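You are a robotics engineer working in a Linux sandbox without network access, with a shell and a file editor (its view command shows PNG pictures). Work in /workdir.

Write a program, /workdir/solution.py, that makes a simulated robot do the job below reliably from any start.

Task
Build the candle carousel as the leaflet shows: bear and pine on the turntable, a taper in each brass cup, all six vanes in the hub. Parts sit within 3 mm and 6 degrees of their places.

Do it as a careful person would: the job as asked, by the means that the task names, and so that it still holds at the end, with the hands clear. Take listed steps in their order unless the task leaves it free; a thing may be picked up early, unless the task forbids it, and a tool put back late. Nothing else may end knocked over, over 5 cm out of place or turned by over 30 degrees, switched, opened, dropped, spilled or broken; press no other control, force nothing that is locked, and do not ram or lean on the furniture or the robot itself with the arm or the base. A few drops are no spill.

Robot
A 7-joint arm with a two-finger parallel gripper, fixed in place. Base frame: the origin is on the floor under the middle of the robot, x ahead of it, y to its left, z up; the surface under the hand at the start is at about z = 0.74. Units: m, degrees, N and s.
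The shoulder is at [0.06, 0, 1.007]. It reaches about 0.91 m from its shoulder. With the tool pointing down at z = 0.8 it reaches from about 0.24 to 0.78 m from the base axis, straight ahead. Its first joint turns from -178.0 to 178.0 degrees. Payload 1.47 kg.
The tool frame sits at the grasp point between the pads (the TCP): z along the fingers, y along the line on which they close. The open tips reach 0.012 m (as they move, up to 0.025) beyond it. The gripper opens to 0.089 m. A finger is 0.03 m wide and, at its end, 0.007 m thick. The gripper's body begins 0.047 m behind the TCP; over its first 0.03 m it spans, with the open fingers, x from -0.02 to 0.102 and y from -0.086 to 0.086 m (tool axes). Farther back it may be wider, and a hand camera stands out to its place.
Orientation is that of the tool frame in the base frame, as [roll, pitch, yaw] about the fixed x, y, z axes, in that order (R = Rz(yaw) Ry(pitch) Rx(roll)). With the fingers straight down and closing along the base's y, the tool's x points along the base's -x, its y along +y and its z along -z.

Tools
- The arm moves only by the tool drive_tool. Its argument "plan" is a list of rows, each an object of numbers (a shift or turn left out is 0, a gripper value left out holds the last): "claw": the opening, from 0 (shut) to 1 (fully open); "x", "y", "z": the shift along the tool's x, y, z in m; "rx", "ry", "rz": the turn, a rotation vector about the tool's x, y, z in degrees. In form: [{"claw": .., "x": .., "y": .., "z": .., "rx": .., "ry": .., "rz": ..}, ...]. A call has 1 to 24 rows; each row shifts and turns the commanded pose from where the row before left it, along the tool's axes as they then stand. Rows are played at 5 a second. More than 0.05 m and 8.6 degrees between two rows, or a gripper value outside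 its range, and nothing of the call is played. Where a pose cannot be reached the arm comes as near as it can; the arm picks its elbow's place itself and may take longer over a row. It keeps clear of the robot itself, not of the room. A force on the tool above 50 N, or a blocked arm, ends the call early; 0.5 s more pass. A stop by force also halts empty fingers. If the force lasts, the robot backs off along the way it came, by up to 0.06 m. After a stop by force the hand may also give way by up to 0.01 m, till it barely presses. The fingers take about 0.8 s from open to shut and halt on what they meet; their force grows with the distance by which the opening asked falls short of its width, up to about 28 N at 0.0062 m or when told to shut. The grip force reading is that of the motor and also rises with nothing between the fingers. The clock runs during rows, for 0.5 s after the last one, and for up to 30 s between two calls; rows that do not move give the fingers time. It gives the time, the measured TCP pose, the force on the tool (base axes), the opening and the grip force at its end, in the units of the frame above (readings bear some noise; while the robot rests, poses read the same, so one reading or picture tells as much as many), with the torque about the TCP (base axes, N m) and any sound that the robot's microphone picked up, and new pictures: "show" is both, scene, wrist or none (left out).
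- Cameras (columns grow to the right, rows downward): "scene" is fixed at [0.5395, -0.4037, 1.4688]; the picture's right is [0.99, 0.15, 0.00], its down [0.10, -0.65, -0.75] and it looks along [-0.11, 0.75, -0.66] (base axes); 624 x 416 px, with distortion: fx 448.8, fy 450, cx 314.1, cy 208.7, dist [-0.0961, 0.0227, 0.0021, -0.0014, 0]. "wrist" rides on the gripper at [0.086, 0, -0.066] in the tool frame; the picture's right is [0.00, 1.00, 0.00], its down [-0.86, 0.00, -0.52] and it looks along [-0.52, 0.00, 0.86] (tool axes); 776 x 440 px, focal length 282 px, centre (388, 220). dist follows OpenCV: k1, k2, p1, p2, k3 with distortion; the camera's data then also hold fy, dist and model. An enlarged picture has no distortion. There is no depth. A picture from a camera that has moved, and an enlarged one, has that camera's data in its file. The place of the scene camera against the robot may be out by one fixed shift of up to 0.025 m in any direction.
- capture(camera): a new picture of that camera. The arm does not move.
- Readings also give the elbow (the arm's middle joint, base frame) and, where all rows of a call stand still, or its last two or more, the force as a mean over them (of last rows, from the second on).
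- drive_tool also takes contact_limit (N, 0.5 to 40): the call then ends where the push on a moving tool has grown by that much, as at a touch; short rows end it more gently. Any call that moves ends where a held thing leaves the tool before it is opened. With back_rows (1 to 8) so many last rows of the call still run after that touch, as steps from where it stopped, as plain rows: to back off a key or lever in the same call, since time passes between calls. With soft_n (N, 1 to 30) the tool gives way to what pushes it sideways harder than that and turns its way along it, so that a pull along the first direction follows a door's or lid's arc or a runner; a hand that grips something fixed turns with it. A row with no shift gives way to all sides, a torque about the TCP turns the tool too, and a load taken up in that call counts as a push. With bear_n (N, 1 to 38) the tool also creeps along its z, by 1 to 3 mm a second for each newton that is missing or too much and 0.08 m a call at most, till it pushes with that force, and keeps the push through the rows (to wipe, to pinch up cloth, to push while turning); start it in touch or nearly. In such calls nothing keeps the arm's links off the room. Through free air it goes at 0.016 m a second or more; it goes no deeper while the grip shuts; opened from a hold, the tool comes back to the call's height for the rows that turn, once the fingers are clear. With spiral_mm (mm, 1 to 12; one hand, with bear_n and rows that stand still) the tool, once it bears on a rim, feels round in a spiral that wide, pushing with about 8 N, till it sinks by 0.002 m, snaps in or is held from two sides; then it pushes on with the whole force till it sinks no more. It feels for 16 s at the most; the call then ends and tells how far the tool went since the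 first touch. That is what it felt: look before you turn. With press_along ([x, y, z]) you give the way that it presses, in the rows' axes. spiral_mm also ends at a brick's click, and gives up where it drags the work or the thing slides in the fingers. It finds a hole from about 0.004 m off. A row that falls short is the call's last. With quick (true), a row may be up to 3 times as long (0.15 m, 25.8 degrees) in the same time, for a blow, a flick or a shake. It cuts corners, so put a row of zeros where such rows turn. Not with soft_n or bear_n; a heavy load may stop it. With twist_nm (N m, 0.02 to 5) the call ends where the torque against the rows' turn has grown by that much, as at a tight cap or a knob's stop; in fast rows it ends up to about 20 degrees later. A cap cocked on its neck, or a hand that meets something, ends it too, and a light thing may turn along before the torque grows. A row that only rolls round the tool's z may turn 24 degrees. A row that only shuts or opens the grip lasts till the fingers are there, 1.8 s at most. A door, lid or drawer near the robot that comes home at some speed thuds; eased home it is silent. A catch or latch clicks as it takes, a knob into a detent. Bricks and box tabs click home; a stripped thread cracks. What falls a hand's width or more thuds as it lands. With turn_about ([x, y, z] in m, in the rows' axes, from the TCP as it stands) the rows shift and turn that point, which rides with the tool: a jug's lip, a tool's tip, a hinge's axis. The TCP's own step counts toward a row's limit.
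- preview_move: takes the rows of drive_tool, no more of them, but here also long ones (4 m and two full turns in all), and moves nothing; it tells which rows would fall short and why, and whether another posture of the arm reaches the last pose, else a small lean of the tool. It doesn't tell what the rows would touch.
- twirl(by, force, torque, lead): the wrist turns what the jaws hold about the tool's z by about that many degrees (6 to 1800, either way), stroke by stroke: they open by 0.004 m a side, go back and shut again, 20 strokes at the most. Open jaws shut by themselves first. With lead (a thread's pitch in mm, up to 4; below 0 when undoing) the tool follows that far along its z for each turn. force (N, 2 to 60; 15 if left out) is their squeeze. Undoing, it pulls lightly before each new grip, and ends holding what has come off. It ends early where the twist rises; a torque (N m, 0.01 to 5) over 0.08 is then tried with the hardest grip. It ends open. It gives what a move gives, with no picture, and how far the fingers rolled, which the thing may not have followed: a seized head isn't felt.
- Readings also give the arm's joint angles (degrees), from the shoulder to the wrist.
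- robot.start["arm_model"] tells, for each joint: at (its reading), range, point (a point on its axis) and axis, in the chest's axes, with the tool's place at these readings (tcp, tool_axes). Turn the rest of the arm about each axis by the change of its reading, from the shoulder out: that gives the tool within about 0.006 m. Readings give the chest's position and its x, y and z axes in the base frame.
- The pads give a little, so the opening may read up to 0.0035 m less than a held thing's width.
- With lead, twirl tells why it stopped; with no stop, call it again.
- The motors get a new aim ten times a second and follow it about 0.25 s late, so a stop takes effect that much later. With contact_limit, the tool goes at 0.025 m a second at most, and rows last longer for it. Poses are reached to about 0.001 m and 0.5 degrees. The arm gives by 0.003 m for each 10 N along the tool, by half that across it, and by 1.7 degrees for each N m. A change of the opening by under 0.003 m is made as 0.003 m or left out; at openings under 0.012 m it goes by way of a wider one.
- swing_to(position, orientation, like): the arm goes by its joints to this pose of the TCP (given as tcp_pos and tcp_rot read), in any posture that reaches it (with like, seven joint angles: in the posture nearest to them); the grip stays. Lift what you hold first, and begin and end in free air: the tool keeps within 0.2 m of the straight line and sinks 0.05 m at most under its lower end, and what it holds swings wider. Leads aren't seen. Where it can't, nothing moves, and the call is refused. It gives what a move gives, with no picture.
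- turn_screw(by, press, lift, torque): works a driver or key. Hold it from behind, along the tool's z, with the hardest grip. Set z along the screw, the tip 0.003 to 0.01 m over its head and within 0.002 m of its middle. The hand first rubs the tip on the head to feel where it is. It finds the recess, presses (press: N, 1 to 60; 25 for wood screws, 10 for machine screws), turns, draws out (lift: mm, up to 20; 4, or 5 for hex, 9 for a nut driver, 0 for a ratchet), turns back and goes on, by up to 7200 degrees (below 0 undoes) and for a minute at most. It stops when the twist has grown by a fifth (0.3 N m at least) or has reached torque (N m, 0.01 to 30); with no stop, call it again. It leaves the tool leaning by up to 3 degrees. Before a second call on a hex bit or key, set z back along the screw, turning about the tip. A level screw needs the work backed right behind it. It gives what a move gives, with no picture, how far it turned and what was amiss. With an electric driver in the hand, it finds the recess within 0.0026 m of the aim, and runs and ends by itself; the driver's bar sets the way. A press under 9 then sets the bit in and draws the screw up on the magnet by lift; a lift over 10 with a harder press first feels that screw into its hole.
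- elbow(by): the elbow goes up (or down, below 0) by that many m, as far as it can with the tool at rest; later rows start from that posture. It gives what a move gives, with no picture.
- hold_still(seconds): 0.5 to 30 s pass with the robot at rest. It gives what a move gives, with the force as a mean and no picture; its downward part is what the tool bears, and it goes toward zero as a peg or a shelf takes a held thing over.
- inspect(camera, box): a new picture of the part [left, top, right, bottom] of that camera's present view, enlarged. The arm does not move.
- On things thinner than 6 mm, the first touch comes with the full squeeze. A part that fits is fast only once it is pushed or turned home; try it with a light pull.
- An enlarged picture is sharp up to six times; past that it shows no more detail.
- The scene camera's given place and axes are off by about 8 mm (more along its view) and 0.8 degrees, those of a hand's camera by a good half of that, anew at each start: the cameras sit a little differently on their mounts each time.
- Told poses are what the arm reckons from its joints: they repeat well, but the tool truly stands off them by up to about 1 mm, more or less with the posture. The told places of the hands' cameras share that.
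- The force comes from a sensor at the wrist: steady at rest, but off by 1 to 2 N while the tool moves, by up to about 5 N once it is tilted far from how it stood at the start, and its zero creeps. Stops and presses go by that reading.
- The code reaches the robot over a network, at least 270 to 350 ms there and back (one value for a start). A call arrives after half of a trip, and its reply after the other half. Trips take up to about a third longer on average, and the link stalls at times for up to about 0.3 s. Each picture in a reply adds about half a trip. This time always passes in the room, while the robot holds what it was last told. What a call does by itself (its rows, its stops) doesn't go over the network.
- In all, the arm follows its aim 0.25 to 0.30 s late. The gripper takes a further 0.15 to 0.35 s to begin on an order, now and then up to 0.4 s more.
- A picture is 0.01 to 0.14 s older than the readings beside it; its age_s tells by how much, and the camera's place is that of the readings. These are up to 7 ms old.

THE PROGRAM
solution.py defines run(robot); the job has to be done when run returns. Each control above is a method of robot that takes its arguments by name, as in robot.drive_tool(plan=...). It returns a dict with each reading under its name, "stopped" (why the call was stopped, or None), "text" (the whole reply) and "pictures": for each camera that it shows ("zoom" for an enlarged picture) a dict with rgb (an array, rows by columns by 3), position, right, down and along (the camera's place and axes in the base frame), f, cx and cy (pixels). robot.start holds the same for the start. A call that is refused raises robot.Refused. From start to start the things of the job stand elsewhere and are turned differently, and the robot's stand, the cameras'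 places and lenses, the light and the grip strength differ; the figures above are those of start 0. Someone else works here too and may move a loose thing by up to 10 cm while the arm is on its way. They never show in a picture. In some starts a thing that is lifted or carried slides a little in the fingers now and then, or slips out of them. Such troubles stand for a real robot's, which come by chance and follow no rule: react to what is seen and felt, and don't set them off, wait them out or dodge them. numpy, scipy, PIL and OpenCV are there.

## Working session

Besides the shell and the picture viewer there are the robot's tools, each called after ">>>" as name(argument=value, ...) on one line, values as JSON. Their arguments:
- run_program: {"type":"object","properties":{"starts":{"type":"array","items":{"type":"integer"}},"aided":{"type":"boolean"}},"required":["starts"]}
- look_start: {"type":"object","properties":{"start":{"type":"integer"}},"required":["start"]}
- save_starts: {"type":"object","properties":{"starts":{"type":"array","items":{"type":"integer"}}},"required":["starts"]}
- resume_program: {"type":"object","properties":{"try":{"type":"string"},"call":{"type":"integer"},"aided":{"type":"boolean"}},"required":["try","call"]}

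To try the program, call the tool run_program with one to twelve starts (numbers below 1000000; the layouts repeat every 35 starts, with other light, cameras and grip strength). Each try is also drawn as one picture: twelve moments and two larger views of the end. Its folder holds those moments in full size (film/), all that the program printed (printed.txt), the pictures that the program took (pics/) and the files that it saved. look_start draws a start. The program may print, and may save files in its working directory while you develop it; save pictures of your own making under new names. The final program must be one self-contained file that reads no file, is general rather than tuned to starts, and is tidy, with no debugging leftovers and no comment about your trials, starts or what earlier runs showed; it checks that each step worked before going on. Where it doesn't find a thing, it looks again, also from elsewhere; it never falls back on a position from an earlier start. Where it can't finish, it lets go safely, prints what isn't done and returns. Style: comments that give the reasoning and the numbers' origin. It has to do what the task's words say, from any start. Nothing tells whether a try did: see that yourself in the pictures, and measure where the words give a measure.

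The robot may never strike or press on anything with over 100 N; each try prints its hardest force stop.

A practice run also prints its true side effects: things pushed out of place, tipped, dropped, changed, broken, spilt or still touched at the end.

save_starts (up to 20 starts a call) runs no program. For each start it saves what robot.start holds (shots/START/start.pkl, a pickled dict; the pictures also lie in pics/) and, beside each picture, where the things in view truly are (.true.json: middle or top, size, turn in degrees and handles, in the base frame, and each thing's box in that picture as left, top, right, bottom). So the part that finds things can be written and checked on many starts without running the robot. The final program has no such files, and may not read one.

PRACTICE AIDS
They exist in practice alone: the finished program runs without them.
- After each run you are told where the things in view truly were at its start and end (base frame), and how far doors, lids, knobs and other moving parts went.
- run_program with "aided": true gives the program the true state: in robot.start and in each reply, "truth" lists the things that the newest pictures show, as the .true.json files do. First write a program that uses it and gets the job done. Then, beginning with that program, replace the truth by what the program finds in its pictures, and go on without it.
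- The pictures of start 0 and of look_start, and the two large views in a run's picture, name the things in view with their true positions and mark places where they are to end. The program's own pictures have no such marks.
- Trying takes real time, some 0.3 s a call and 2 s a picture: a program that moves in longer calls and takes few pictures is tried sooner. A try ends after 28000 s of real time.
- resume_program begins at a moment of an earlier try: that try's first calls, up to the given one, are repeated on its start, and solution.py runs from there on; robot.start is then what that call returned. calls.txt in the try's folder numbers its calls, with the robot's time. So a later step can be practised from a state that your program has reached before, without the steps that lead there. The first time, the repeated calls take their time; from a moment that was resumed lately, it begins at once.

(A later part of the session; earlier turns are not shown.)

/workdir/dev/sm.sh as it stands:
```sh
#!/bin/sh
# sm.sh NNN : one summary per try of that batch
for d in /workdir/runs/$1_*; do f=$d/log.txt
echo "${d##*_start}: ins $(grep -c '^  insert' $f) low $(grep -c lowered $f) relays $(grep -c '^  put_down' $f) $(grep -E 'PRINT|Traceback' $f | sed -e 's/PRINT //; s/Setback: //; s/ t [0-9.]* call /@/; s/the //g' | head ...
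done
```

>>> run_program(starts=[144,145,147,149,152,170,163,172,173,143,146,165], aided=true)

```text
start 144: the program ran to its end; ended at 1070 s after 547 calls; force stops 0; side effects: none; picture: runs/020_start144/film.png
truly, at the start (base frame, m): carousel base middle [0.407, 0.01, 0.779], turned -87.0 degrees; carousel turntable middle [0.29, 0.511, 0.815], turned 8.0 degrees; fretwork bear middle [0.546, 0.462, 0.762], turned -18.0 degrees; fretwork pine middle [0.426, 0.423, 0.774], turned 102.0 degrees; beeswax taper middle [0.309, -0.461, 0.788], turned -80.0 degrees; beeswax taper middle [0.363, -0.451, 0.788], turned -80.0 degrees; beeswax taper middle [0.417, -0.442, 0.788], turned -80.0 degrees; vane hub middle [0.414, -0.354, 0.749], turned -3.0 degrees; carousel vane middle [0.465, 0.269, 0.751], turned -121.0 degrees; carousel vane middle [0.326, 0.218, 0.756], turned -160.0 degrees; carousel vane middle [0.587, 0.369, 0.747], turned 5.0 degrees; carousel vane middle [0.317, -0.284, 0.747], turned -81.0 degrees; carousel vane middle [0.592, -0.158, 0.747], turned -90.0 degrees; carousel vane middle [0.46, -0.237, 0.751], turned 114.0 degrees; vane holder middle [0.379, 0.199, 0.752], turned 93.0 degrees; vane holder middle [0.388, -0.177, 0.752], turned -97.0 degrees
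truly, at the end (base frame, m): carousel base middle [0.407, 0.01, 0.779], turned -87.0 degrees; carousel turntable middle [0.407, 0.01, 0.843], turned -85.0 degrees; fretwork bear middle [0.407, -0.029, 0.796], turned -175.0 degrees; fretwork pine middle [0.404, 0.049, 0.808], turned 7.0 degrees; beeswax taper middle [0.5, 0.013, 0.807], turned 122.0 degrees; beeswax taper middle [0.363, -0.073, 0.807], turned -48.0 degrees; beeswax taper middle [0.356, 0.088, 0.807], turned -18.0 degrees; vane hub middle [0.407, 0.01, 0.912], turned -38.0 degrees; carousel vane middle [0.462, -0.034, 0.921], turned -38.0 degrees; carousel vane middle [0.416, 0.081, 0.921], turned 82.0 degrees; carousel vane middle [0.473, 0.037, 0.921], turned 22.0 degrees; carousel vane middle [0.341, -0.016, 0.921], turned -158.0 degrees; carousel vane middle [0.351, 0.055, 0.921], turned 142.0 degrees; carousel vane middle [0.397, -0.06, 0.921], turned -98.0 degrees; carousel leaflet middle [0.734, 0.073, 0.873], turned -90.0 degrees; vane holder middle [0.379, 0.199, 0.752], turned 93.0 degrees
The carousel is built.

start 145: the program ran to its end; ended at 1182 s after 623 calls; force stops 0; side effects: none; picture: runs/020_start145/film.png
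truly, at the start (base frame, m): carousel base middle [0.513, 0.307, 0.779], turned -46.0 degrees; carousel turntable middle [0.127, 0.559, 0.815], turned -40.0 degrees; fretwork bear middle [0.287, 0.623, 0.762], turned -38.0 degrees; fretwork pine middle [0.277, 0.538, 0.774], turned 92.0 degrees; beeswax taper middle [0.742, -0.063, 0.788], turned -45.0 degrees; beeswax taper middle [0.781, -0.024, 0.788], turned -45.0 degrees; beeswax taper middle [0.82, 0.014, 0.788], turned -45.0 degrees; vane hub middle [0.923, -0.015, 0.749], turned -125.0 degrees; carousel vane middle [0.248, 0.418, 0.747], turned -154.0 degrees; carousel vane middle [0.479, 0.515, 0.747], turned 45.0 degrees; carousel vane middle [0.421, 0.561, 0.747], turned 49.0 degrees; carousel vane middle [0.638, 0.013, 0.747], turned -62.0 degrees; carousel vane middle [0.628, 0.13, 0.763], turned -43.0 degrees; carousel vane middle [0.765, 0.144, 0.747], turned -32.0 degrees; vane holder middle [0.599, 0.157, 0.752], turned -43.0 degrees; vane holder middle [0.35, 0.393, 0.752], turned 135.0 degrees
truly, at the end (base frame, m): carousel base middle [0.513, 0.307, 0.779], turned -46.0 degrees; carousel turntable middle [0.513, 0.307, 0.843], turned 124.0 degrees; fretwork bear middle [0.494, 0.341, 0.796], turned 35.0 degrees; fretwork pine middle [0.535, 0.274, 0.808], turned -146.0 degrees; beeswax taper middle [0.423, 0.332, 0.807], turned 89.0 degrees; beeswax taper middle [0.535, 0.216, 0.807], turned -153.0 degrees; beeswax taper middle [0.581, 0.372, 0.807], turned -28.0 degrees; vane hub middle [0.513, 0.307, 0.912], turned 1.0 degrees; carousel vane middle [0.584, 0.308, 0.921], turned 1.0 degrees; carousel vane middle [0.442, 0.305, 0.921], turned -179.0 degrees; carousel vane middle [0.479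, 0.245, 0.921], turned -119.0 degrees; carousel vane middle [0.547, 0.369, 0.921], turned 61.0 degrees; carousel vane middle [0.55, 0.246, 0.921], turned -59.0 degrees; carousel vane middle [0.476, 0.367, 0.921], turned 121.0 degrees; vane holder middle [0.35, 0.393, 0.752], turned 135.0 degrees; vane holder middle [0.599, 0.157, 0.752], turned -43.0 degrees
The carousel is built.

start 147: the program ran to its end; ended at 1117 s after 584 calls; force stops 0; side effects: none; picture: runs/020_start147/film.png
truly, at the start (base frame, m): carousel base middle [0.334, 0.207, 0.779], turned 49.0 degrees; carousel turntable middle [0.032, 0.522, 0.815], turned 57.0 degrees; fretwork bear middle [0.329, 0.586, 0.762], turned 105.0 degrees; fretwork pine middle [0.377, 0.525, 0.774], turned -72.0 degrees; beeswax taper middle [0.688, -0.012, 0.788], turned -67.0 degrees; beeswax taper middle [0.738, 0.01, 0.788], turned -67.0 degrees; beeswax taper middle [0.789, 0.031, 0.788], turned -67.0 degrees; vane hub middle [0.602, -0.057, 0.749], turned -27.0 degrees; carousel vane middle [0.13, 0.425, 0.747], turned 20.0 degrees; carousel vane middle [0.206, 0.751, 0.747], turned 72.0 degrees; carousel vane middle [0.289, 0.425, 0.751], turned -161.0 degrees; carousel vane middle [0.468, 0.007, 0.763], turned -49.0 degrees; carousel vane middle [0.702, 0.159, 0.747], turned -7.0 degrees; carousel vane middle [0.617, 0.249, 0.747], turned -94.0 degrees; vane holder middle [0.492, 0.079, 0.752], turned -49.0 degrees; candle block middle [0.738, 0.01, 0.751], turned 23.0 degrees
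truly, at the end (base frame, m): carousel base middle [0.334, 0.207, 0.779], turned 49.0 degrees; carousel turntable middle [0.334, 0.208, 0.843], turned 127.0 degrees; fretwork bear middle [0.355, 0.174, 0.796], turned -143.0 degrees; fretwork pine middle [0.311, 0.239, 0.808], turned 37.0 degrees; beeswax taper middle [0.423, 0.239, 0.807], turned -47.0 degrees; beeswax taper middle [0.316, 0.115, 0.807], turned 166.0 degrees; beeswax taper middle [0.263, 0.268, 0.807], turned -166.0 degrees; vane hub middle [0.334, 0.207, 0.912], turned 67.0 degrees; carousel vane middle [0.362, 0.273, 0.921], turned 67.0 degrees; carousel vane middle [0.307, 0.142, 0.921], turned -113.0 degrees; carousel vane middle [0.405, 0.217, 0.921], turned 7.0 degrees; carousel vane middle [0.377, 0.151, 0.921], turned -53.0 degrees; carousel vane middle [0.264, 0.199, 0.921], turned -173.0 degrees; carousel vane middle [0.291, 0.264, 0.921], turned 127.0 degrees; vane holder middle [0.491, 0.079, 0.752], turned -50.0 degrees; candle block middle [0.738, 0.01, 0.751], turned 23.0 degrees
The carousel is built.

start 149: the program ran to its end; ended at 1531 s after 796 calls; force stops 0; side effects: none; picture: runs/020_start149/film.png
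truly, at the start (base frame, m): carousel base middle [0.38, 0.37, 0.779], turned -47.0 degrees; carousel turntable middle [0.005, 0.707, 0.815], turned 113.0 degrees; fretwork bear middle [0.16, 0.576, 0.762], turned 173.0 degrees; fretwork pine middle [0.455, 0.526, 0.774], turned 66.0 degrees; beeswax taper middle [0.671, 0.073, 0.788], turned -54.0 degrees; beeswax taper middle [0.716, 0.105, 0.788], turned -54.0 degrees; beeswax taper middle [0.76, 0.137, 0.788], turned -54.0 degrees; vane hub middle [0.541, 0.029, 0.749], turned -55.0 degrees; carousel vane middle [0.265, 0.259, 0.747], turned -53.0 degrees; carousel vane middle [0.225, 0.492, 0.757], turned -121.0 degrees; carousel vane middle [0.132, 0.82, 0.747], turned 123.0 degrees; carousel vane middle [0.442, 0.117, 0.749], turned -8.0 degrees; carousel vane middle [0.525, 0.198, 0.751], turned 167.0 degrees; carousel vane middle [0.59, 0.298, 0.747], turned 124.0 degrees; vane holder middle [0.464, 0.208, 0.752], turned -45.0 degrees; vane holder middle [0.22, 0.457, 0.752], turned 131.0 degrees
truly, at the end (base frame, m): carousel base middle [0.38, 0.37, 0.779], turned -47.0 degrees; carousel turntable middle [0.38, 0.37, 0.843], turned -46.0 degrees; fretwork bear middle [0.405, 0.339, 0.796], turned -136.0 degrees; fretwork pine middle [0.353, 0.398, 0.808], turned 46.0 degrees; beeswax taper middle [0.29, 0.398, 0.807], turned 162.0 degrees; beeswax taper middle [0.448, 0.435, 0.807], turned 109.0 degrees; beeswax taper middle [0.401, 0.279, 0.807], turned -161.0 degrees; vane hub middle [0.38, 0.37, 0.912], turned 82.0 degrees; carousel vane middle [0.446, 0.396, 0.921], turned 22.0 degrees; carousel vane middle [0.325, 0.414, 0.921], turned 141.0 degrees; carousel vane middle [0.436, 0.326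, 0.921], turned -39.0 degrees; carousel vane middle [0.391, 0.44, 0.921], turned 82.0 degrees; carousel vane middle [0.369, 0.299, 0.921], turned -98.0 degrees; carousel vane middle [0.314, 0.343, 0.921], turned -158.0 degrees; vane holder middle [0.22, 0.457, 0.752], turned 131.0 degrees; vane holder middle [0.464, 0.208, 0.752], turned -45.0 degrees
The carousel is built.

start 152: the program ran to its end; ended at 3282 s after 1448 calls; force stops 0; side effects: carousel vane3 on the floor; picture: runs/020_start152/film.png
truly, at the start (base frame, m): carousel base middle [0.486, 0.338, 0.779], turned 135.0 degrees; carousel turntable middle [0.107, 0.535, 0.815], turned 130.0 degrees; fretwork bear middle [0.127, 0.684, 0.762], turned 166.0 degrees; fretwork pine middle [0.263, 0.673, 0.774], turned -74.0 degrees; beeswax taper middle [0.678, -0.109, 0.788], turned -40.0 degrees; beeswax taper middle [0.713, -0.067, 0.788], turned -40.0 degrees; beeswax taper middle [0.748, -0.024, 0.788], turned -40.0 degrees; vane hub middle [0.601, -0.025, 0.749], turned -42.0 degrees; carousel vane middle [0.259, 0.408, 0.763], turned 135.0 degrees; carousel vane middle [0.305, 0.454, 0.763], turned 135.0 degrees; carousel vane middle [0.313, 0.587, 0.747], turned -30.0 degrees; carousel vane middle [0.425, 0.098, 0.754], turned 90.0 degrees; carousel vane middle [0.642, 0.223, 0.747], turned 103.0 degrees; carousel vane middle [0.656, 0.061, 0.747], turned -35.0 degrees; vane holder middle [0.534, 0.138, 0.752], turned -45.0 degrees
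truly, at the end (base frame, m): carousel base middle [0.486, 0.338, 0.779], turned 135.0 degrees; carousel turntable middle [0.486, 0.338, 0.843], turned 127.0 degrees; fretwork bear middle [0.465, 0.372, 0.796], turned 39.0 degrees; fretwork pine middle [0.51, 0.307, 0.808], turned 37.0 degrees; beeswax taper middle [0.577, 0.313, 0.807], turned -24.0 degrees; beeswax taper middle [0.462, 0.429, 0.807], turned 97.0 degrees; beeswax taper middle [0.42, 0.272, 0.807], turned -81.0 degrees; vane hub middle [0.485, 0.339, 0.912], turned -173.0 degrees; carousel vane middle [0.513, 0.404, 0.921], turned 67.0 degrees; carousel vane middle [0.415, 0.33, 0.921], turned -173.0 degrees; carousel vane middle [0.556, 0.347, 0.921], turned 7.0 degrees; carousel vane middle [0.164, -0.362, 0.009], turned 8.0 degrees; carousel vane middle [0.458, 0.273, 0.921], turned -113.0 degrees; carousel vane middle [0.528, 0.282, 0.921], turned -53.0 degrees; vane holder middle [0.534, 0.138, 0.752], turned -45.0 degrees; candle block middle [0.713, -0.067, 0.751], turned 50.0 degrees
Not built in: vane.

start 170: the program ran to its end; ended at 1337 s after 673 calls; force stops 0; side effects: none; picture: runs/020_start170/film.png
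truly, at the start (base frame, m): carousel base middle [0.393, 0.039, 0.779], turned -87.0 degrees; carousel turntable middle [0.339, 0.476, 0.815], turned -114.0 degrees; fretwork bear middle [0.5, 0.563, 0.762], turned 109.0 degrees; fretwork pine middle [0.515, 0.427, 0.774], turned 72.0 degrees; beeswax taper middle [0.404, -0.389, 0.788], turned -89.0 degrees; beeswax taper middle [0.459, -0.388, 0.788], turned -89.0 degrees; beeswax taper middle [0.514, -0.387, 0.788], turned -89.0 degrees; vane hub middle [0.564, -0.303, 0.749], turned 161.0 degrees; carousel vane middle [0.553, 0.235, 0.747], turned -156.0 degrees; carousel vane middle [0.353, 0.273, 0.763], turned 101.0 degrees; carousel vane middle [0.63, 0.339, 0.747], turned 165.0 degrees; carousel vane middle [0.575, -0.17, 0.747], turned -125.0 degrees; carousel vane middle [0.306, -0.22, 0.753], turned 120.0 degrees; carousel vane middle [0.565, -0.028, 0.747], turned 87.0 degrees; vane holder middle [0.36, 0.234, 0.752], turned 101.0 degrees; vane holder middle [0.371, -0.159, 0.752], turned -99.0 degrees
truly, at the end (base frame, m): carousel base middle [0.393, 0.039, 0.779], turned -87.0 degrees; carousel turntable middle [0.393, 0.039, 0.843], turned -84.0 degrees; fretwork bear middle [0.393, -0.001, 0.796], turned -176.0 degrees; fretwork pine middle [0.389, 0.078, 0.808], turned -172.0 degrees; beeswax taper middle [0.487, 0.044, 0.807], turned -57.0 degrees; beeswax taper middle [0.342, 0.117, 0.807], turned -28.0 degrees; beeswax taper middle [0.351, -0.045, 0.807], turned -57.0 degrees; vane hub middle [0.392, 0.039, 0.912], turned 100.0 degrees; carousel vane middle [0.447, 0.084, 0.921], turned 40.0 degrees; carousel vane middle [0.405, -0.031, 0.921], turned -80.0 degrees; carousel vane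 middle [0.326, 0.063, 0.921], turned 160.0 degrees; carousel vane middle [0.38, 0.109, 0.921], turned 100.0 degrees; carousel vane middle [0.338, -0.007, 0.921], turned -140.0 degrees; carousel vane middle [0.459, 0.015, 0.921], turned -20.0 degrees; vane holder middle [0.371, -0.159, 0.752], turned -99.0 degrees; candle block middle [0.459, -0.388, 0.751], turned 1.0 degrees
The carousel is built.

start 163: the program ran to its end; ended at 1356 s after 632 calls; force stops 0; side effects: none; picture: runs/020_start163/film.png
truly, at the start (base frame, m): carousel base middle [0.431, 0.291, 0.779], turned -139.0 degrees; carousel turntable middle [0.066, 0.639, 0.815], turned -106.0 degrees; fretwork bear middle [0.229, 0.676, 0.762], turned 103.0 degrees; fretwork pine middle [0.335, 0.637, 0.774], turned 8.0 degrees; beeswax taper middle [0.652, -0.033, 0.788], turned -44.0 degrees; beeswax taper middle [0.691, 0.006, 0.788], turned -44.0 degrees; beeswax taper middle [0.729, 0.046, 0.788], turned -44.0 degrees; vane hub middle [0.794, -0.055, 0.749], turned 82.0 degrees; carousel vane middle [0.229, 0.371, 0.75], turned -82.0 degrees; carousel vane middle [0.154, 0.496, 0.747], turned -163.0 degrees; carousel vane middle [0.412, 0.554, 0.747], turned -79.0 degrees; carousel vane middle [0.539, 0.1, 0.757], turned 76.0 degrees; carousel vane middle [0.627, 0.342, 0.747], turned -49.0 degrees; carousel vane middle [0.525, 0.471, 0.747], turned -41.0 degrees; vane holder middle [0.314, 0.428, 0.752], turned 135.0 degrees
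truly, at the end (base frame, m): carousel base middle [0.431, 0.291, 0.779], turned -139.0 degrees; carousel turntable middle [0.431, 0.29, 0.843], turned -51.0 degrees; fretwork bear middle [0.453, 0.258, 0.796], turned -144.0 degrees; fretwork pine middle [0.406, 0.321, 0.808], turned -140.0 degrees; beeswax taper middle [0.462, 0.38, 0.807], turned 146.0 degrees; beeswax taper middle [0.339, 0.274, 0.807], turned 117.0 degrees; beeswax taper middle [0.492, 0.22, 0.807], turned 146.0 degrees; vane hub middle [0.431, 0.291, 0.912], turned 132.0 degrees; carousel vane middle [0.5, 0.305, 0.921], turned 12.0 degrees; carousel vane middle [0.478, 0.238, 0.921], turned -48.0 degrees; carousel vane middle [0.383, 0.344, 0.921], turned 132.0 degrees; carousel vane middle [0.361, 0.276, 0.921], turned -168.0 degrees; carousel vane middle [0.453, 0.358, 0.921], turned 72.0 degrees; carousel vane middle [0.409, 0.223, 0.921], turned -108.0 degrees; vane holder middle [0.569, 0.178, 0.752], turned -45.0 degrees; vane holder middle [0.314, 0.428, 0.752], turned 135.0 degrees
The carousel is built.

start 172: the program ran to its end; ended at 1064 s after 505 calls; force stops 0; side effects: none; picture: runs/020_start172/film.png
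truly, at the start (base frame, m): carousel base middle [0.401, 0.327, 0.779], turned -42.0 degrees; carousel turntable middle [0.068, 0.69, 0.815], turned -145.0 degrees; fretwork bear middle [0.125, 0.417, 0.762], turned 120.0 degrees; fretwork pine middle [0.326, 0.69, 0.774], turned 91.0 degrees; beeswax taper middle [0.652, -0.04, 0.788], turned -47.0 degrees; beeswax taper middle [0.692, -0.002, 0.788], turned -47.0 degrees; beeswax taper middle [0.733, 0.035, 0.788], turned -47.0 degrees; vane hub middle [0.687, 0.161, 0.749], turned -159.0 degrees; carousel vane middle [0.381, 0.629, 0.747], turned 54.0 degrees; carousel vane middle [0.517, 0.455, 0.747], turned -44.0 degrees; carousel vane middle [0.197, 0.504, 0.747], turned -107.0 degrees; carousel vane middle [0.56, 0.059, 0.747], turned -133.0 degrees; carousel vane middle [0.628, 0.295, 0.747], turned 17.0 degrees; carousel vane middle [0.528, 0.127, 0.748], turned -140.0 degrees; vane holder middle [0.243, 0.428, 0.752], turned 135.0 degrees
truly, at the end (base frame, m): carousel base middle [0.4, 0.327, 0.779], turned -42.0 degrees; carousel turntable middle [0.4, 0.327, 0.843], turned -44.0 degrees; fretwork bear middle [0.374, 0.357, 0.796], turned 46.0 degrees; fretwork pine middle [0.429, 0.3, 0.808], turned -136.0 degrees; beeswax taper middle [0.308, 0.346, 0.807], turned 121.0 degrees; beeswax taper middle [0.429, 0.238, 0.807], turned -152.0 degrees; beeswax taper middle [0.463, 0.397, 0.807], turned -149.0 degrees; vane hub middle [0.4, 0.328, 0.912], turned 132.0 degrees; carousel vane middle [0.352, 0.38, 0.921], turned 132.0 degrees; carousel vane middle [0.331, 0.313, 0.921], turned -168.0 degrees; carousel vane middle [0.378, 0.26, 0.921], turned -108.0 degrees; carousel vane middle [0.469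, 0.342, 0.921], turned 12.0 degrees; carousel vane middle [0.422, 0.395, 0.921], turned 72.0 degrees; carousel vane middle [0.448, 0.275, 0.921], turned -48.0 degrees; vane holder middle [0.499, 0.173, 0.752], turned -45.0 degrees
The carousel is built.

start 173: the program ran to its end; ended at 1043 s after 550 calls; force stops 0; side effects: none; picture: runs/020_start173/film.png
truly, at the start (base frame, m): carousel base middle [0.451, 0.228, 0.779], turned 134.0 degrees; carousel turntable middle [0.103, 0.61, 0.815], turned 164.0 degrees; fretwork bear middle [0.237, 0.568, 0.762], turned -29.0 degrees; fretwork pine middle [0.476, 0.435, 0.774], turned -86.0 degrees; beeswax taper middle [0.707, -0.117, 0.788], turned -58.0 degrees; beeswax taper middle [0.754, -0.089, 0.788], turned -58.0 degrees; beeswax taper middle [0.801, -0.06, 0.788], turned -58.0 degrees; vane hub middle [0.691, -0.008, 0.749], turned 130.0 degrees; carousel vane middle [0.13, 0.391, 0.747], turned 93.0 degrees; carousel vane middle [0.324, 0.434, 0.748], turned 41.0 degrees; carousel vane middle [0.395, 0.575, 0.747], turned 153.0 degrees; carousel vane middle [0.553, 0.012, 0.763], turned -42.0 degrees; carousel vane middle [0.72, 0.219, 0.747], turned 120.0 degrees; carousel vane middle [0.767, 0.119, 0.747], turned 52.0 degrees; vane holder middle [0.567, 0.087, 0.752], turned -42.0 degrees; vane holder middle [0.305, 0.35, 0.752], turned 140.0 degrees
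truly, at the end (base frame, m): carousel base middle [0.451, 0.228, 0.779], turned 134.0 degrees; carousel turntable middle [0.451, 0.228, 0.843], turned -61.0 degrees; fretwork bear middle [0.467, 0.192, 0.796], turned -151.0 degrees; fretwork pine middle [0.432, 0.262, 0.808], turned -150.0 degrees; beeswax taper middle [0.541, 0.202, 0.807], turned -133.0 degrees; beeswax taper middle [0.384, 0.163, 0.807], turned -163.0 degrees; beeswax taper middle [0.43, 0.319, 0.807], turned 136.0 degrees; vane hub middle [0.451, 0.228, 0.912], turned 2.0 degrees; carousel vane middle [0.38, 0.227, 0.921], turned -178.0 degrees; carousel vane middle [0.413, 0.289, 0.921], turned 122.0 degrees; carousel vane middle [0.489, 0.168, 0.921], turned -58.0 degrees; carousel vane middle [0.485, 0.291, 0.921], turned 62.0 degrees; carousel vane middle [0.522, 0.231, 0.921], turned 2.0 degrees; carousel vane middle [0.417, 0.166, 0.921], turned -118.0 degrees; vane holder middle [0.567, 0.086, 0.752], turned -42.0 degrees; vane holder middle [0.305, 0.35, 0.752], turned 140.0 degrees
The carousel is built.

start 143: the program ran to its end; ended at 991 s after 516 calls; force stops 0; side effects: none; picture: runs/020_start143/film.png
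truly, at the start (base frame, m): carousel base middle [0.435, 0.204, 0.779], turned -137.0 degrees; carousel turntable middle [0.125, 0.496, 0.815], turned 92.0 degrees; fretwork bear middle [0.488, 0.483, 0.762], turned 134.0 degrees; fretwork pine middle [0.303, 0.447, 0.774], turned 24.0 degrees; beeswax taper middle [0.712, -0.129, 0.788], turned -50.0 degrees; beeswax taper middle [0.755, -0.094, 0.788], turned -50.0 degrees; beeswax taper middle [0.797, -0.059, 0.788], turned -50.0 degrees; vane hub middle [0.817, 0.179, 0.749], turned 58.0 degrees; carousel vane middle [0.263, 0.336, 0.747], turned 104.0 degrees; carousel vane middle [0.236, 0.596, 0.747], turned 126.0 degrees; carousel vane middle [0.545, 0.337, 0.747], turned 151.0 degrees; carousel vane middle [0.559, -0.006, 0.763], turned -55.0 degrees; carousel vane middle [0.612, 0.031, 0.763], turned -55.0 degrees; carousel vane middle [0.671, 0.227, 0.747], turned 173.0 degrees; vane holder middle [0.589, 0.063, 0.752], turned -55.0 degrees; candle block middle [0.755, -0.094, 0.751], turned 40.0 degrees
truly, at the end (base frame, m): carousel base middle [0.436, 0.204, 0.779], turned -137.0 degrees; carousel turntable middle [0.436, 0.203, 0.843], turned 118.0 degrees; fretwork bear middle [0.451, 0.167, 0.796], turned -152.0 degrees; fretwork pine middle [0.418, 0.238, 0.808], turned 29.0 degrees; beeswax taper middle [0.5, 0.136, 0.807], turned -158.0 degrees; beeswax taper middle [0.463, 0.294, 0.807], turned -158.0 degrees; beeswax taper middle [0.344, 0.182, 0.807], turned -130.0 degrees; vane hub middle [0.436, 0.204, 0.912], turned 59.0 degrees; carousel vane middle [0.471, 0.142, 0.921], turned -61.0 degrees; carousel vane middle [0.472, 0.265, 0.921], turned 59.0 degrees; carousel vane middle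 [0.365, 0.204, 0.921], turned 179.0 degrees; carousel vane middle [0.4, 0.142, 0.921], turned -121.0 degrees; carousel vane middle [0.401, 0.265, 0.921], turned 119.0 degrees; carousel vane middle [0.507, 0.203, 0.921], turned -1.0 degrees; vane holder middle [0.355, 0.377, 0.752], turned 141.0 degrees; carousel leaflet middle [0.667, 0.527, 0.873], turned -40.0 degrees
The carousel is built.

start 146: the program ran to its end; ended at 948 s after 523 calls; force stops 0; side effects: none; picture: runs/020_start146/film.png
truly, at the start (base frame, m): carousel base middle [0.392, 0.259, 0.779], turned -41.0 degrees; carousel turntable middle [0.249, 0.647, 0.815], turned 48.0 degrees; fretwork bear middle [0.356, 0.527, 0.762], turned -59.0 degrees; fretwork pine middle [0.416, 0.464, 0.774], turned -33.0 degrees; beeswax taper middle [0.617, -0.073, 0.788], turned -68.0 degrees; beeswax taper middle [0.668, -0.052, 0.788], turned -68.0 degrees; beeswax taper middle [0.719, -0.032, 0.788], turned -68.0 degrees; vane hub middle [0.632, 0.185, 0.749], turned 143.0 degrees; carousel vane middle [0.084, 0.398, 0.747], turned 133.0 degrees; carousel vane middle [0.297, 0.502, 0.747], turned -48.0 degrees; carousel vane middle [0.244, 0.41, 0.763], turned 135.0 degrees; carousel vane middle [0.488, 0.026, 0.763], turned -38.0 degrees; carousel vane middle [0.528, 0.077, 0.763], turned -38.0 degrees; carousel vane middle [0.784, 0.088, 0.747], turned -15.0 degrees; vane holder middle [0.226, 0.336, 0.752], turned 135.0 degrees; carousel leaflet middle [0.67, 0.439, 0.873], turned -54.0 degrees
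truly, at the end (base frame, m): carousel base middle [0.392, 0.26, 0.779], turned -41.0 degrees; carousel turntable middle [0.392, 0.259, 0.843], turned 129.0 degrees; fretwork bear middle [0.414, 0.227, 0.796], turned -142.0 degrees; fretwork pine middle [0.367, 0.29, 0.808], turned 40.0 degrees; beeswax taper middle [0.3, 0.278, 0.807], turned 9.0 degrees; beeswax taper middle [0.454, 0.331, 0.807], turned 73.0 degrees; beeswax taper middle [0.423, 0.171, 0.807], turned -138.0 degrees; vane hub middle [0.392, 0.259, 0.912], turned 71.0 degrees; carousel vane middle [0.322, 0.246, 0.921], turned -169.0 degrees; carousel vane middle [0.368, 0.192, 0.921], turned -109.0 degrees; carousel vane middle [0.438, 0.205, 0.921], turned -49.0 degrees; carousel vane middle [0.462, 0.272, 0.921], turned 11.0 degrees; carousel vane middle [0.346, 0.313, 0.921], turned 131.0 degrees; carousel vane middle [0.415, 0.326, 0.921], turned 71.0 degrees; vane holder middle [0.225, 0.336, 0.752], turned 135.0 degrees; carousel leaflet middle [0.67, 0.439, 0.873], turned -54.0 degrees
The carousel is built.

start 165: the program ran to its end; ended at 1235 s after 609 calls; force stops 0; side effects: none; picture: runs/020_start165/film.png
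truly, at the start (base frame, m): carousel base middle [0.376, 0.309, 0.779], turned -45.0 degrees; carousel turntable middle [0.072, 0.719, 0.815], turned -62.0 degrees; fretwork bear middle [0.407, 0.502, 0.762], turned -114.0 degrees; fretwork pine middle [0.171, 0.607, 0.774], turned 157.0 degrees; beeswax taper middle [0.642, 0.084, 0.788], turned -60.0 degrees; beeswax taper middle [0.689, 0.111, 0.788], turned -60.0 degrees; beeswax taper middle [0.737, 0.138, 0.788], turned -60.0 degrees; vane hub middle [0.569, -0.046, 0.749], turned -159.0 degrees; carousel vane middle [0.155, 0.413, 0.747], turned -151.0 degrees; carousel vane middle [0.288, 0.556, 0.747], turned 46.0 degrees; carousel vane middle [0.059, 0.507, 0.747], turned -136.0 degrees; carousel vane middle [0.439, 0.071, 0.763], turned -45.0 degrees; carousel vane middle [0.609, 0.221, 0.747], turned -33.0 degrees; carousel vane middle [0.505, 0.132, 0.751], turned -175.0 degrees; vane holder middle [0.457, 0.145, 0.752], turned -45.0 degrees; candle block middle [0.689, 0.111, 0.751], turned 30.0 degrees
truly, at the end (base frame, m): carousel base middle [0.376, 0.309, 0.779], turned -45.0 degrees; carousel turntable middle [0.375, 0.309, 0.843], turned 130.0 degrees; fretwork bear middle [0.398, 0.276, 0.796], turned -139.0 degrees; fretwork pine middle [0.35, 0.339, 0.808], turned 44.0 degrees; beeswax taper middle [0.442, 0.375, 0.807], turned 75.0 degrees; beeswax taper middle [0.4, 0.218, 0.807], turned -135.0 degrees; beeswax taper middle [0.285, 0.334, 0.807], turned 75.0 degrees; vane hub middle [0.376, 0.309, 0.912], turned 14.0 degrees; carousel vane middle [0.395, 0.377, 0.921], turned 74.0 degrees; carousel vane middle [0.356, 0.241, 0.921], turned -106.0 degrees; carousel vane middle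 [0.307, 0.291, 0.921], turned -166.0 degrees; carousel vane middle [0.327, 0.36, 0.921], turned 134.0 degrees; carousel vane middle [0.445, 0.326, 0.921], turned 14.0 degrees; carousel vane middle [0.425, 0.258, 0.921], turned -46.0 degrees; vane holder middle [0.457, 0.145, 0.752], turned -45.0 degrees; candle block middle [0.689, 0.111, 0.751], turned 30.0 degrees
The carousel is built.
```

```bash
cd /workdir; wc -l src/*.py; dev/sm.sh 020 | head -150
```

```text
    24 src/00_head.py
    67 src/10_geometry.py
   172 src/20_shape.py
   153 src/30_kit.py
   233 src/40_arm.py
   525 src/50_vision.py
   381 src/60_scene.py
   529 src/70_planning.py
   227 src/80_lookout.py
   264 src/90_builder.py
  2575 total
143: ins 13 low 13 relays 1 The carousel is built.@516;
144: ins 13 low 14 relays 1 The carousel is built.@547;
145: ins 13 low 14 relays 3 The carousel is built.@623;
146: ins 13 low 13 relays 0 The carousel is built.@523;
147: ins 13 low 13 relays 1 a turntable is no longer where it was.@63;The carousel is built.@584;
149: ins 13 low 17 relays 3 arm fell short: out of reach.@219;no loose pine is to be seen.@286;no loose pine is to be seen.@362;The carousel is built.@796;
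152: ins 13 low 20 relays 5 turntable does not go into its seat.@119;vane slipped out of fingers.@668;a vane is no longer where it was.@739;no loose vane is to be seen.@809;a vane is no longer where it was.@884;a vane is no longer where it was.@957;no loose vane is to be seen.@1027;
163: ins 13 low 13 relays 1 no loose vane is to be seen.@537;The carousel is built.@632;
165: ins 13 low 13 relays 1 vane is not where it was.@497;The carousel is built.@609;
170: ins 14 low 22 relays 2 turntable does not go into its seat.@136;The carousel is built.@673;
172: ins 13 low 13 relays 0 The carousel is built.@505;
173: ins 13 low 14 relays 2 The carousel is built.@550;
```

```bash
cd /workdir; tail -50 dev/s0.txt; tail -50 dev/s1.txt; ps aux | grep sim.py | head
```

```text
53 OK calls656 pics219 relays2 mv1 sl2 sb2 q2:-24 217s
54 OK calls624 pics213 relays3 mv2 sl1 sb2 q2:-31 129s
55 OK calls793 pics260 relays7 mv2 sl2 sb3 q2:-31 241s
56 OK calls486 pics169 relays1 mv1 sl0 sb0 q2:-41 90s
57 OK calls528 pics175 relays2 mv0 sl0 sb0 q2:-50 129s HAND rows hub@461
58 OK calls840 pics264 relays11 mv1 sl2 sb2 q2:-21 344s
59 OK calls725 pics243 relays5 mv2 sl2 sb3 q2:-24 224s HAND rows vane@593
60 OK calls677 pics223 relays5 mv2 sl1 sb2 q2:-49 213s
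61 OK calls736 pics252 relays4 mv2 sl2 sb4 q2:-45 179s
62 OK calls747 pics258 relays5 mv2 sl2 sb4 q2:-35 250s
63 OK calls685 pics236 relays4 mv2 sl2 sb3 q2:-35 233s
64 OK calls659 pics226 relays2 mv1 sl2 sb3 q2:-23 157s
65 OK calls629 pics221 relays1 mv2 sl2 sb3 q2:-35 192s
66 OK calls568 pics195 relays2 mv2 sl1 sb1 q2:-29 204s
67 OK calls684 pics223 relays4 mv0 sl2 sb2 q2:-24 209s
68 OK calls592 pics199 relays3 mv2 sl1 sb1 q2:-34 126s HAND rows vane@519
71 OK calls664 pics225 relays3 mv2 sl1 sb3 q2:-23 185s HAND rows hub@514
72 OK calls521 pics181 relays1 mv2 sl0 sb1 q2:-41 119s HAND rows vane@422
73 OK calls649 pics216 relays3 mv2 sl2 sb2 q2:-48 244s HAND rows vane@609
74 OK calls486 pics167 relays1 mv1 sl0 sb0 q2:-32 106s
75 OK calls787 pics261 relays4 mv1 sl2 sb4 q2:-24 201s there is no way to take the vane@692 HAND rows vane@747
76 OK calls505 pics177 relays0 mv1 sl0 sb1 q2:-46 71s HAND rows hub@493
77 OK calls541 pics195 relays0 mv2 sl1 sb2 q2:-33 91s HAND rows hub@499
78 OK calls526 pics181 relays1 mv1 sl0 sb1 q2:-24 128s HAND rows vane@488
79 OK calls691 pics228 relays5 mv0 sl2 sb2 q2:-45 261s
80 OK calls765 pics246 relays8 mv2 sl2 sb2 q2:-26 264s
81 OK calls543 pics188 relays2 mv2 sl0 sb1 q2:-30 176s
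82 OK calls706 pics230 relays5 mv1 sl1 sb2 q2:-49 217s
83 OK calls702 pics234 relays3 mv1 sl2 sb3 q2:-31 244s
84 OK calls576 pics202 relays0 mv0 sl2 sb2 q2:-28 94s
85 OK calls489 pics167 relays1 mv0 sl0 sb0 q2:-26 101s
86 OK calls657 pics227 relays3 mv2 sl1 sb3 q2:-45 156s
87 OK calls554 pics187 relays1 mv2 sl1 sb1 q2:-36 141s
88 OK calls569 pics194 relays2 mv0 sl1 sb1 q2:-23 249s
agent     8218  0.0  0.0   4320  2640 ?        S    16:07   0:00 grep sim.py
```

```bash
cd /workdir; cat dev/lg.sh; W=170 dev/lg.sh 020_start152 600 900 | head -150
```

```text
#!/bin/sh
# lg.sh run from_regex to_regex : condensed log
grep -v '^      #' /workdir/runs/$1/log.txt | sed -n "/${2:-.}/,/${3:-ZZZZ}/p" | sed -e 's/  */ /g' -e 's/\[ /[/g' -e 's/ 0\.[0-9]s$//' -e 's/-0\.0\([],]\)/0\1/g' -e 's/\.0\([],]\)/\1/g' -e 's/vs expected//' -e 's/TRUTH/T/' -e 's/, /,/g' | cut -c1-${W:-150}
```

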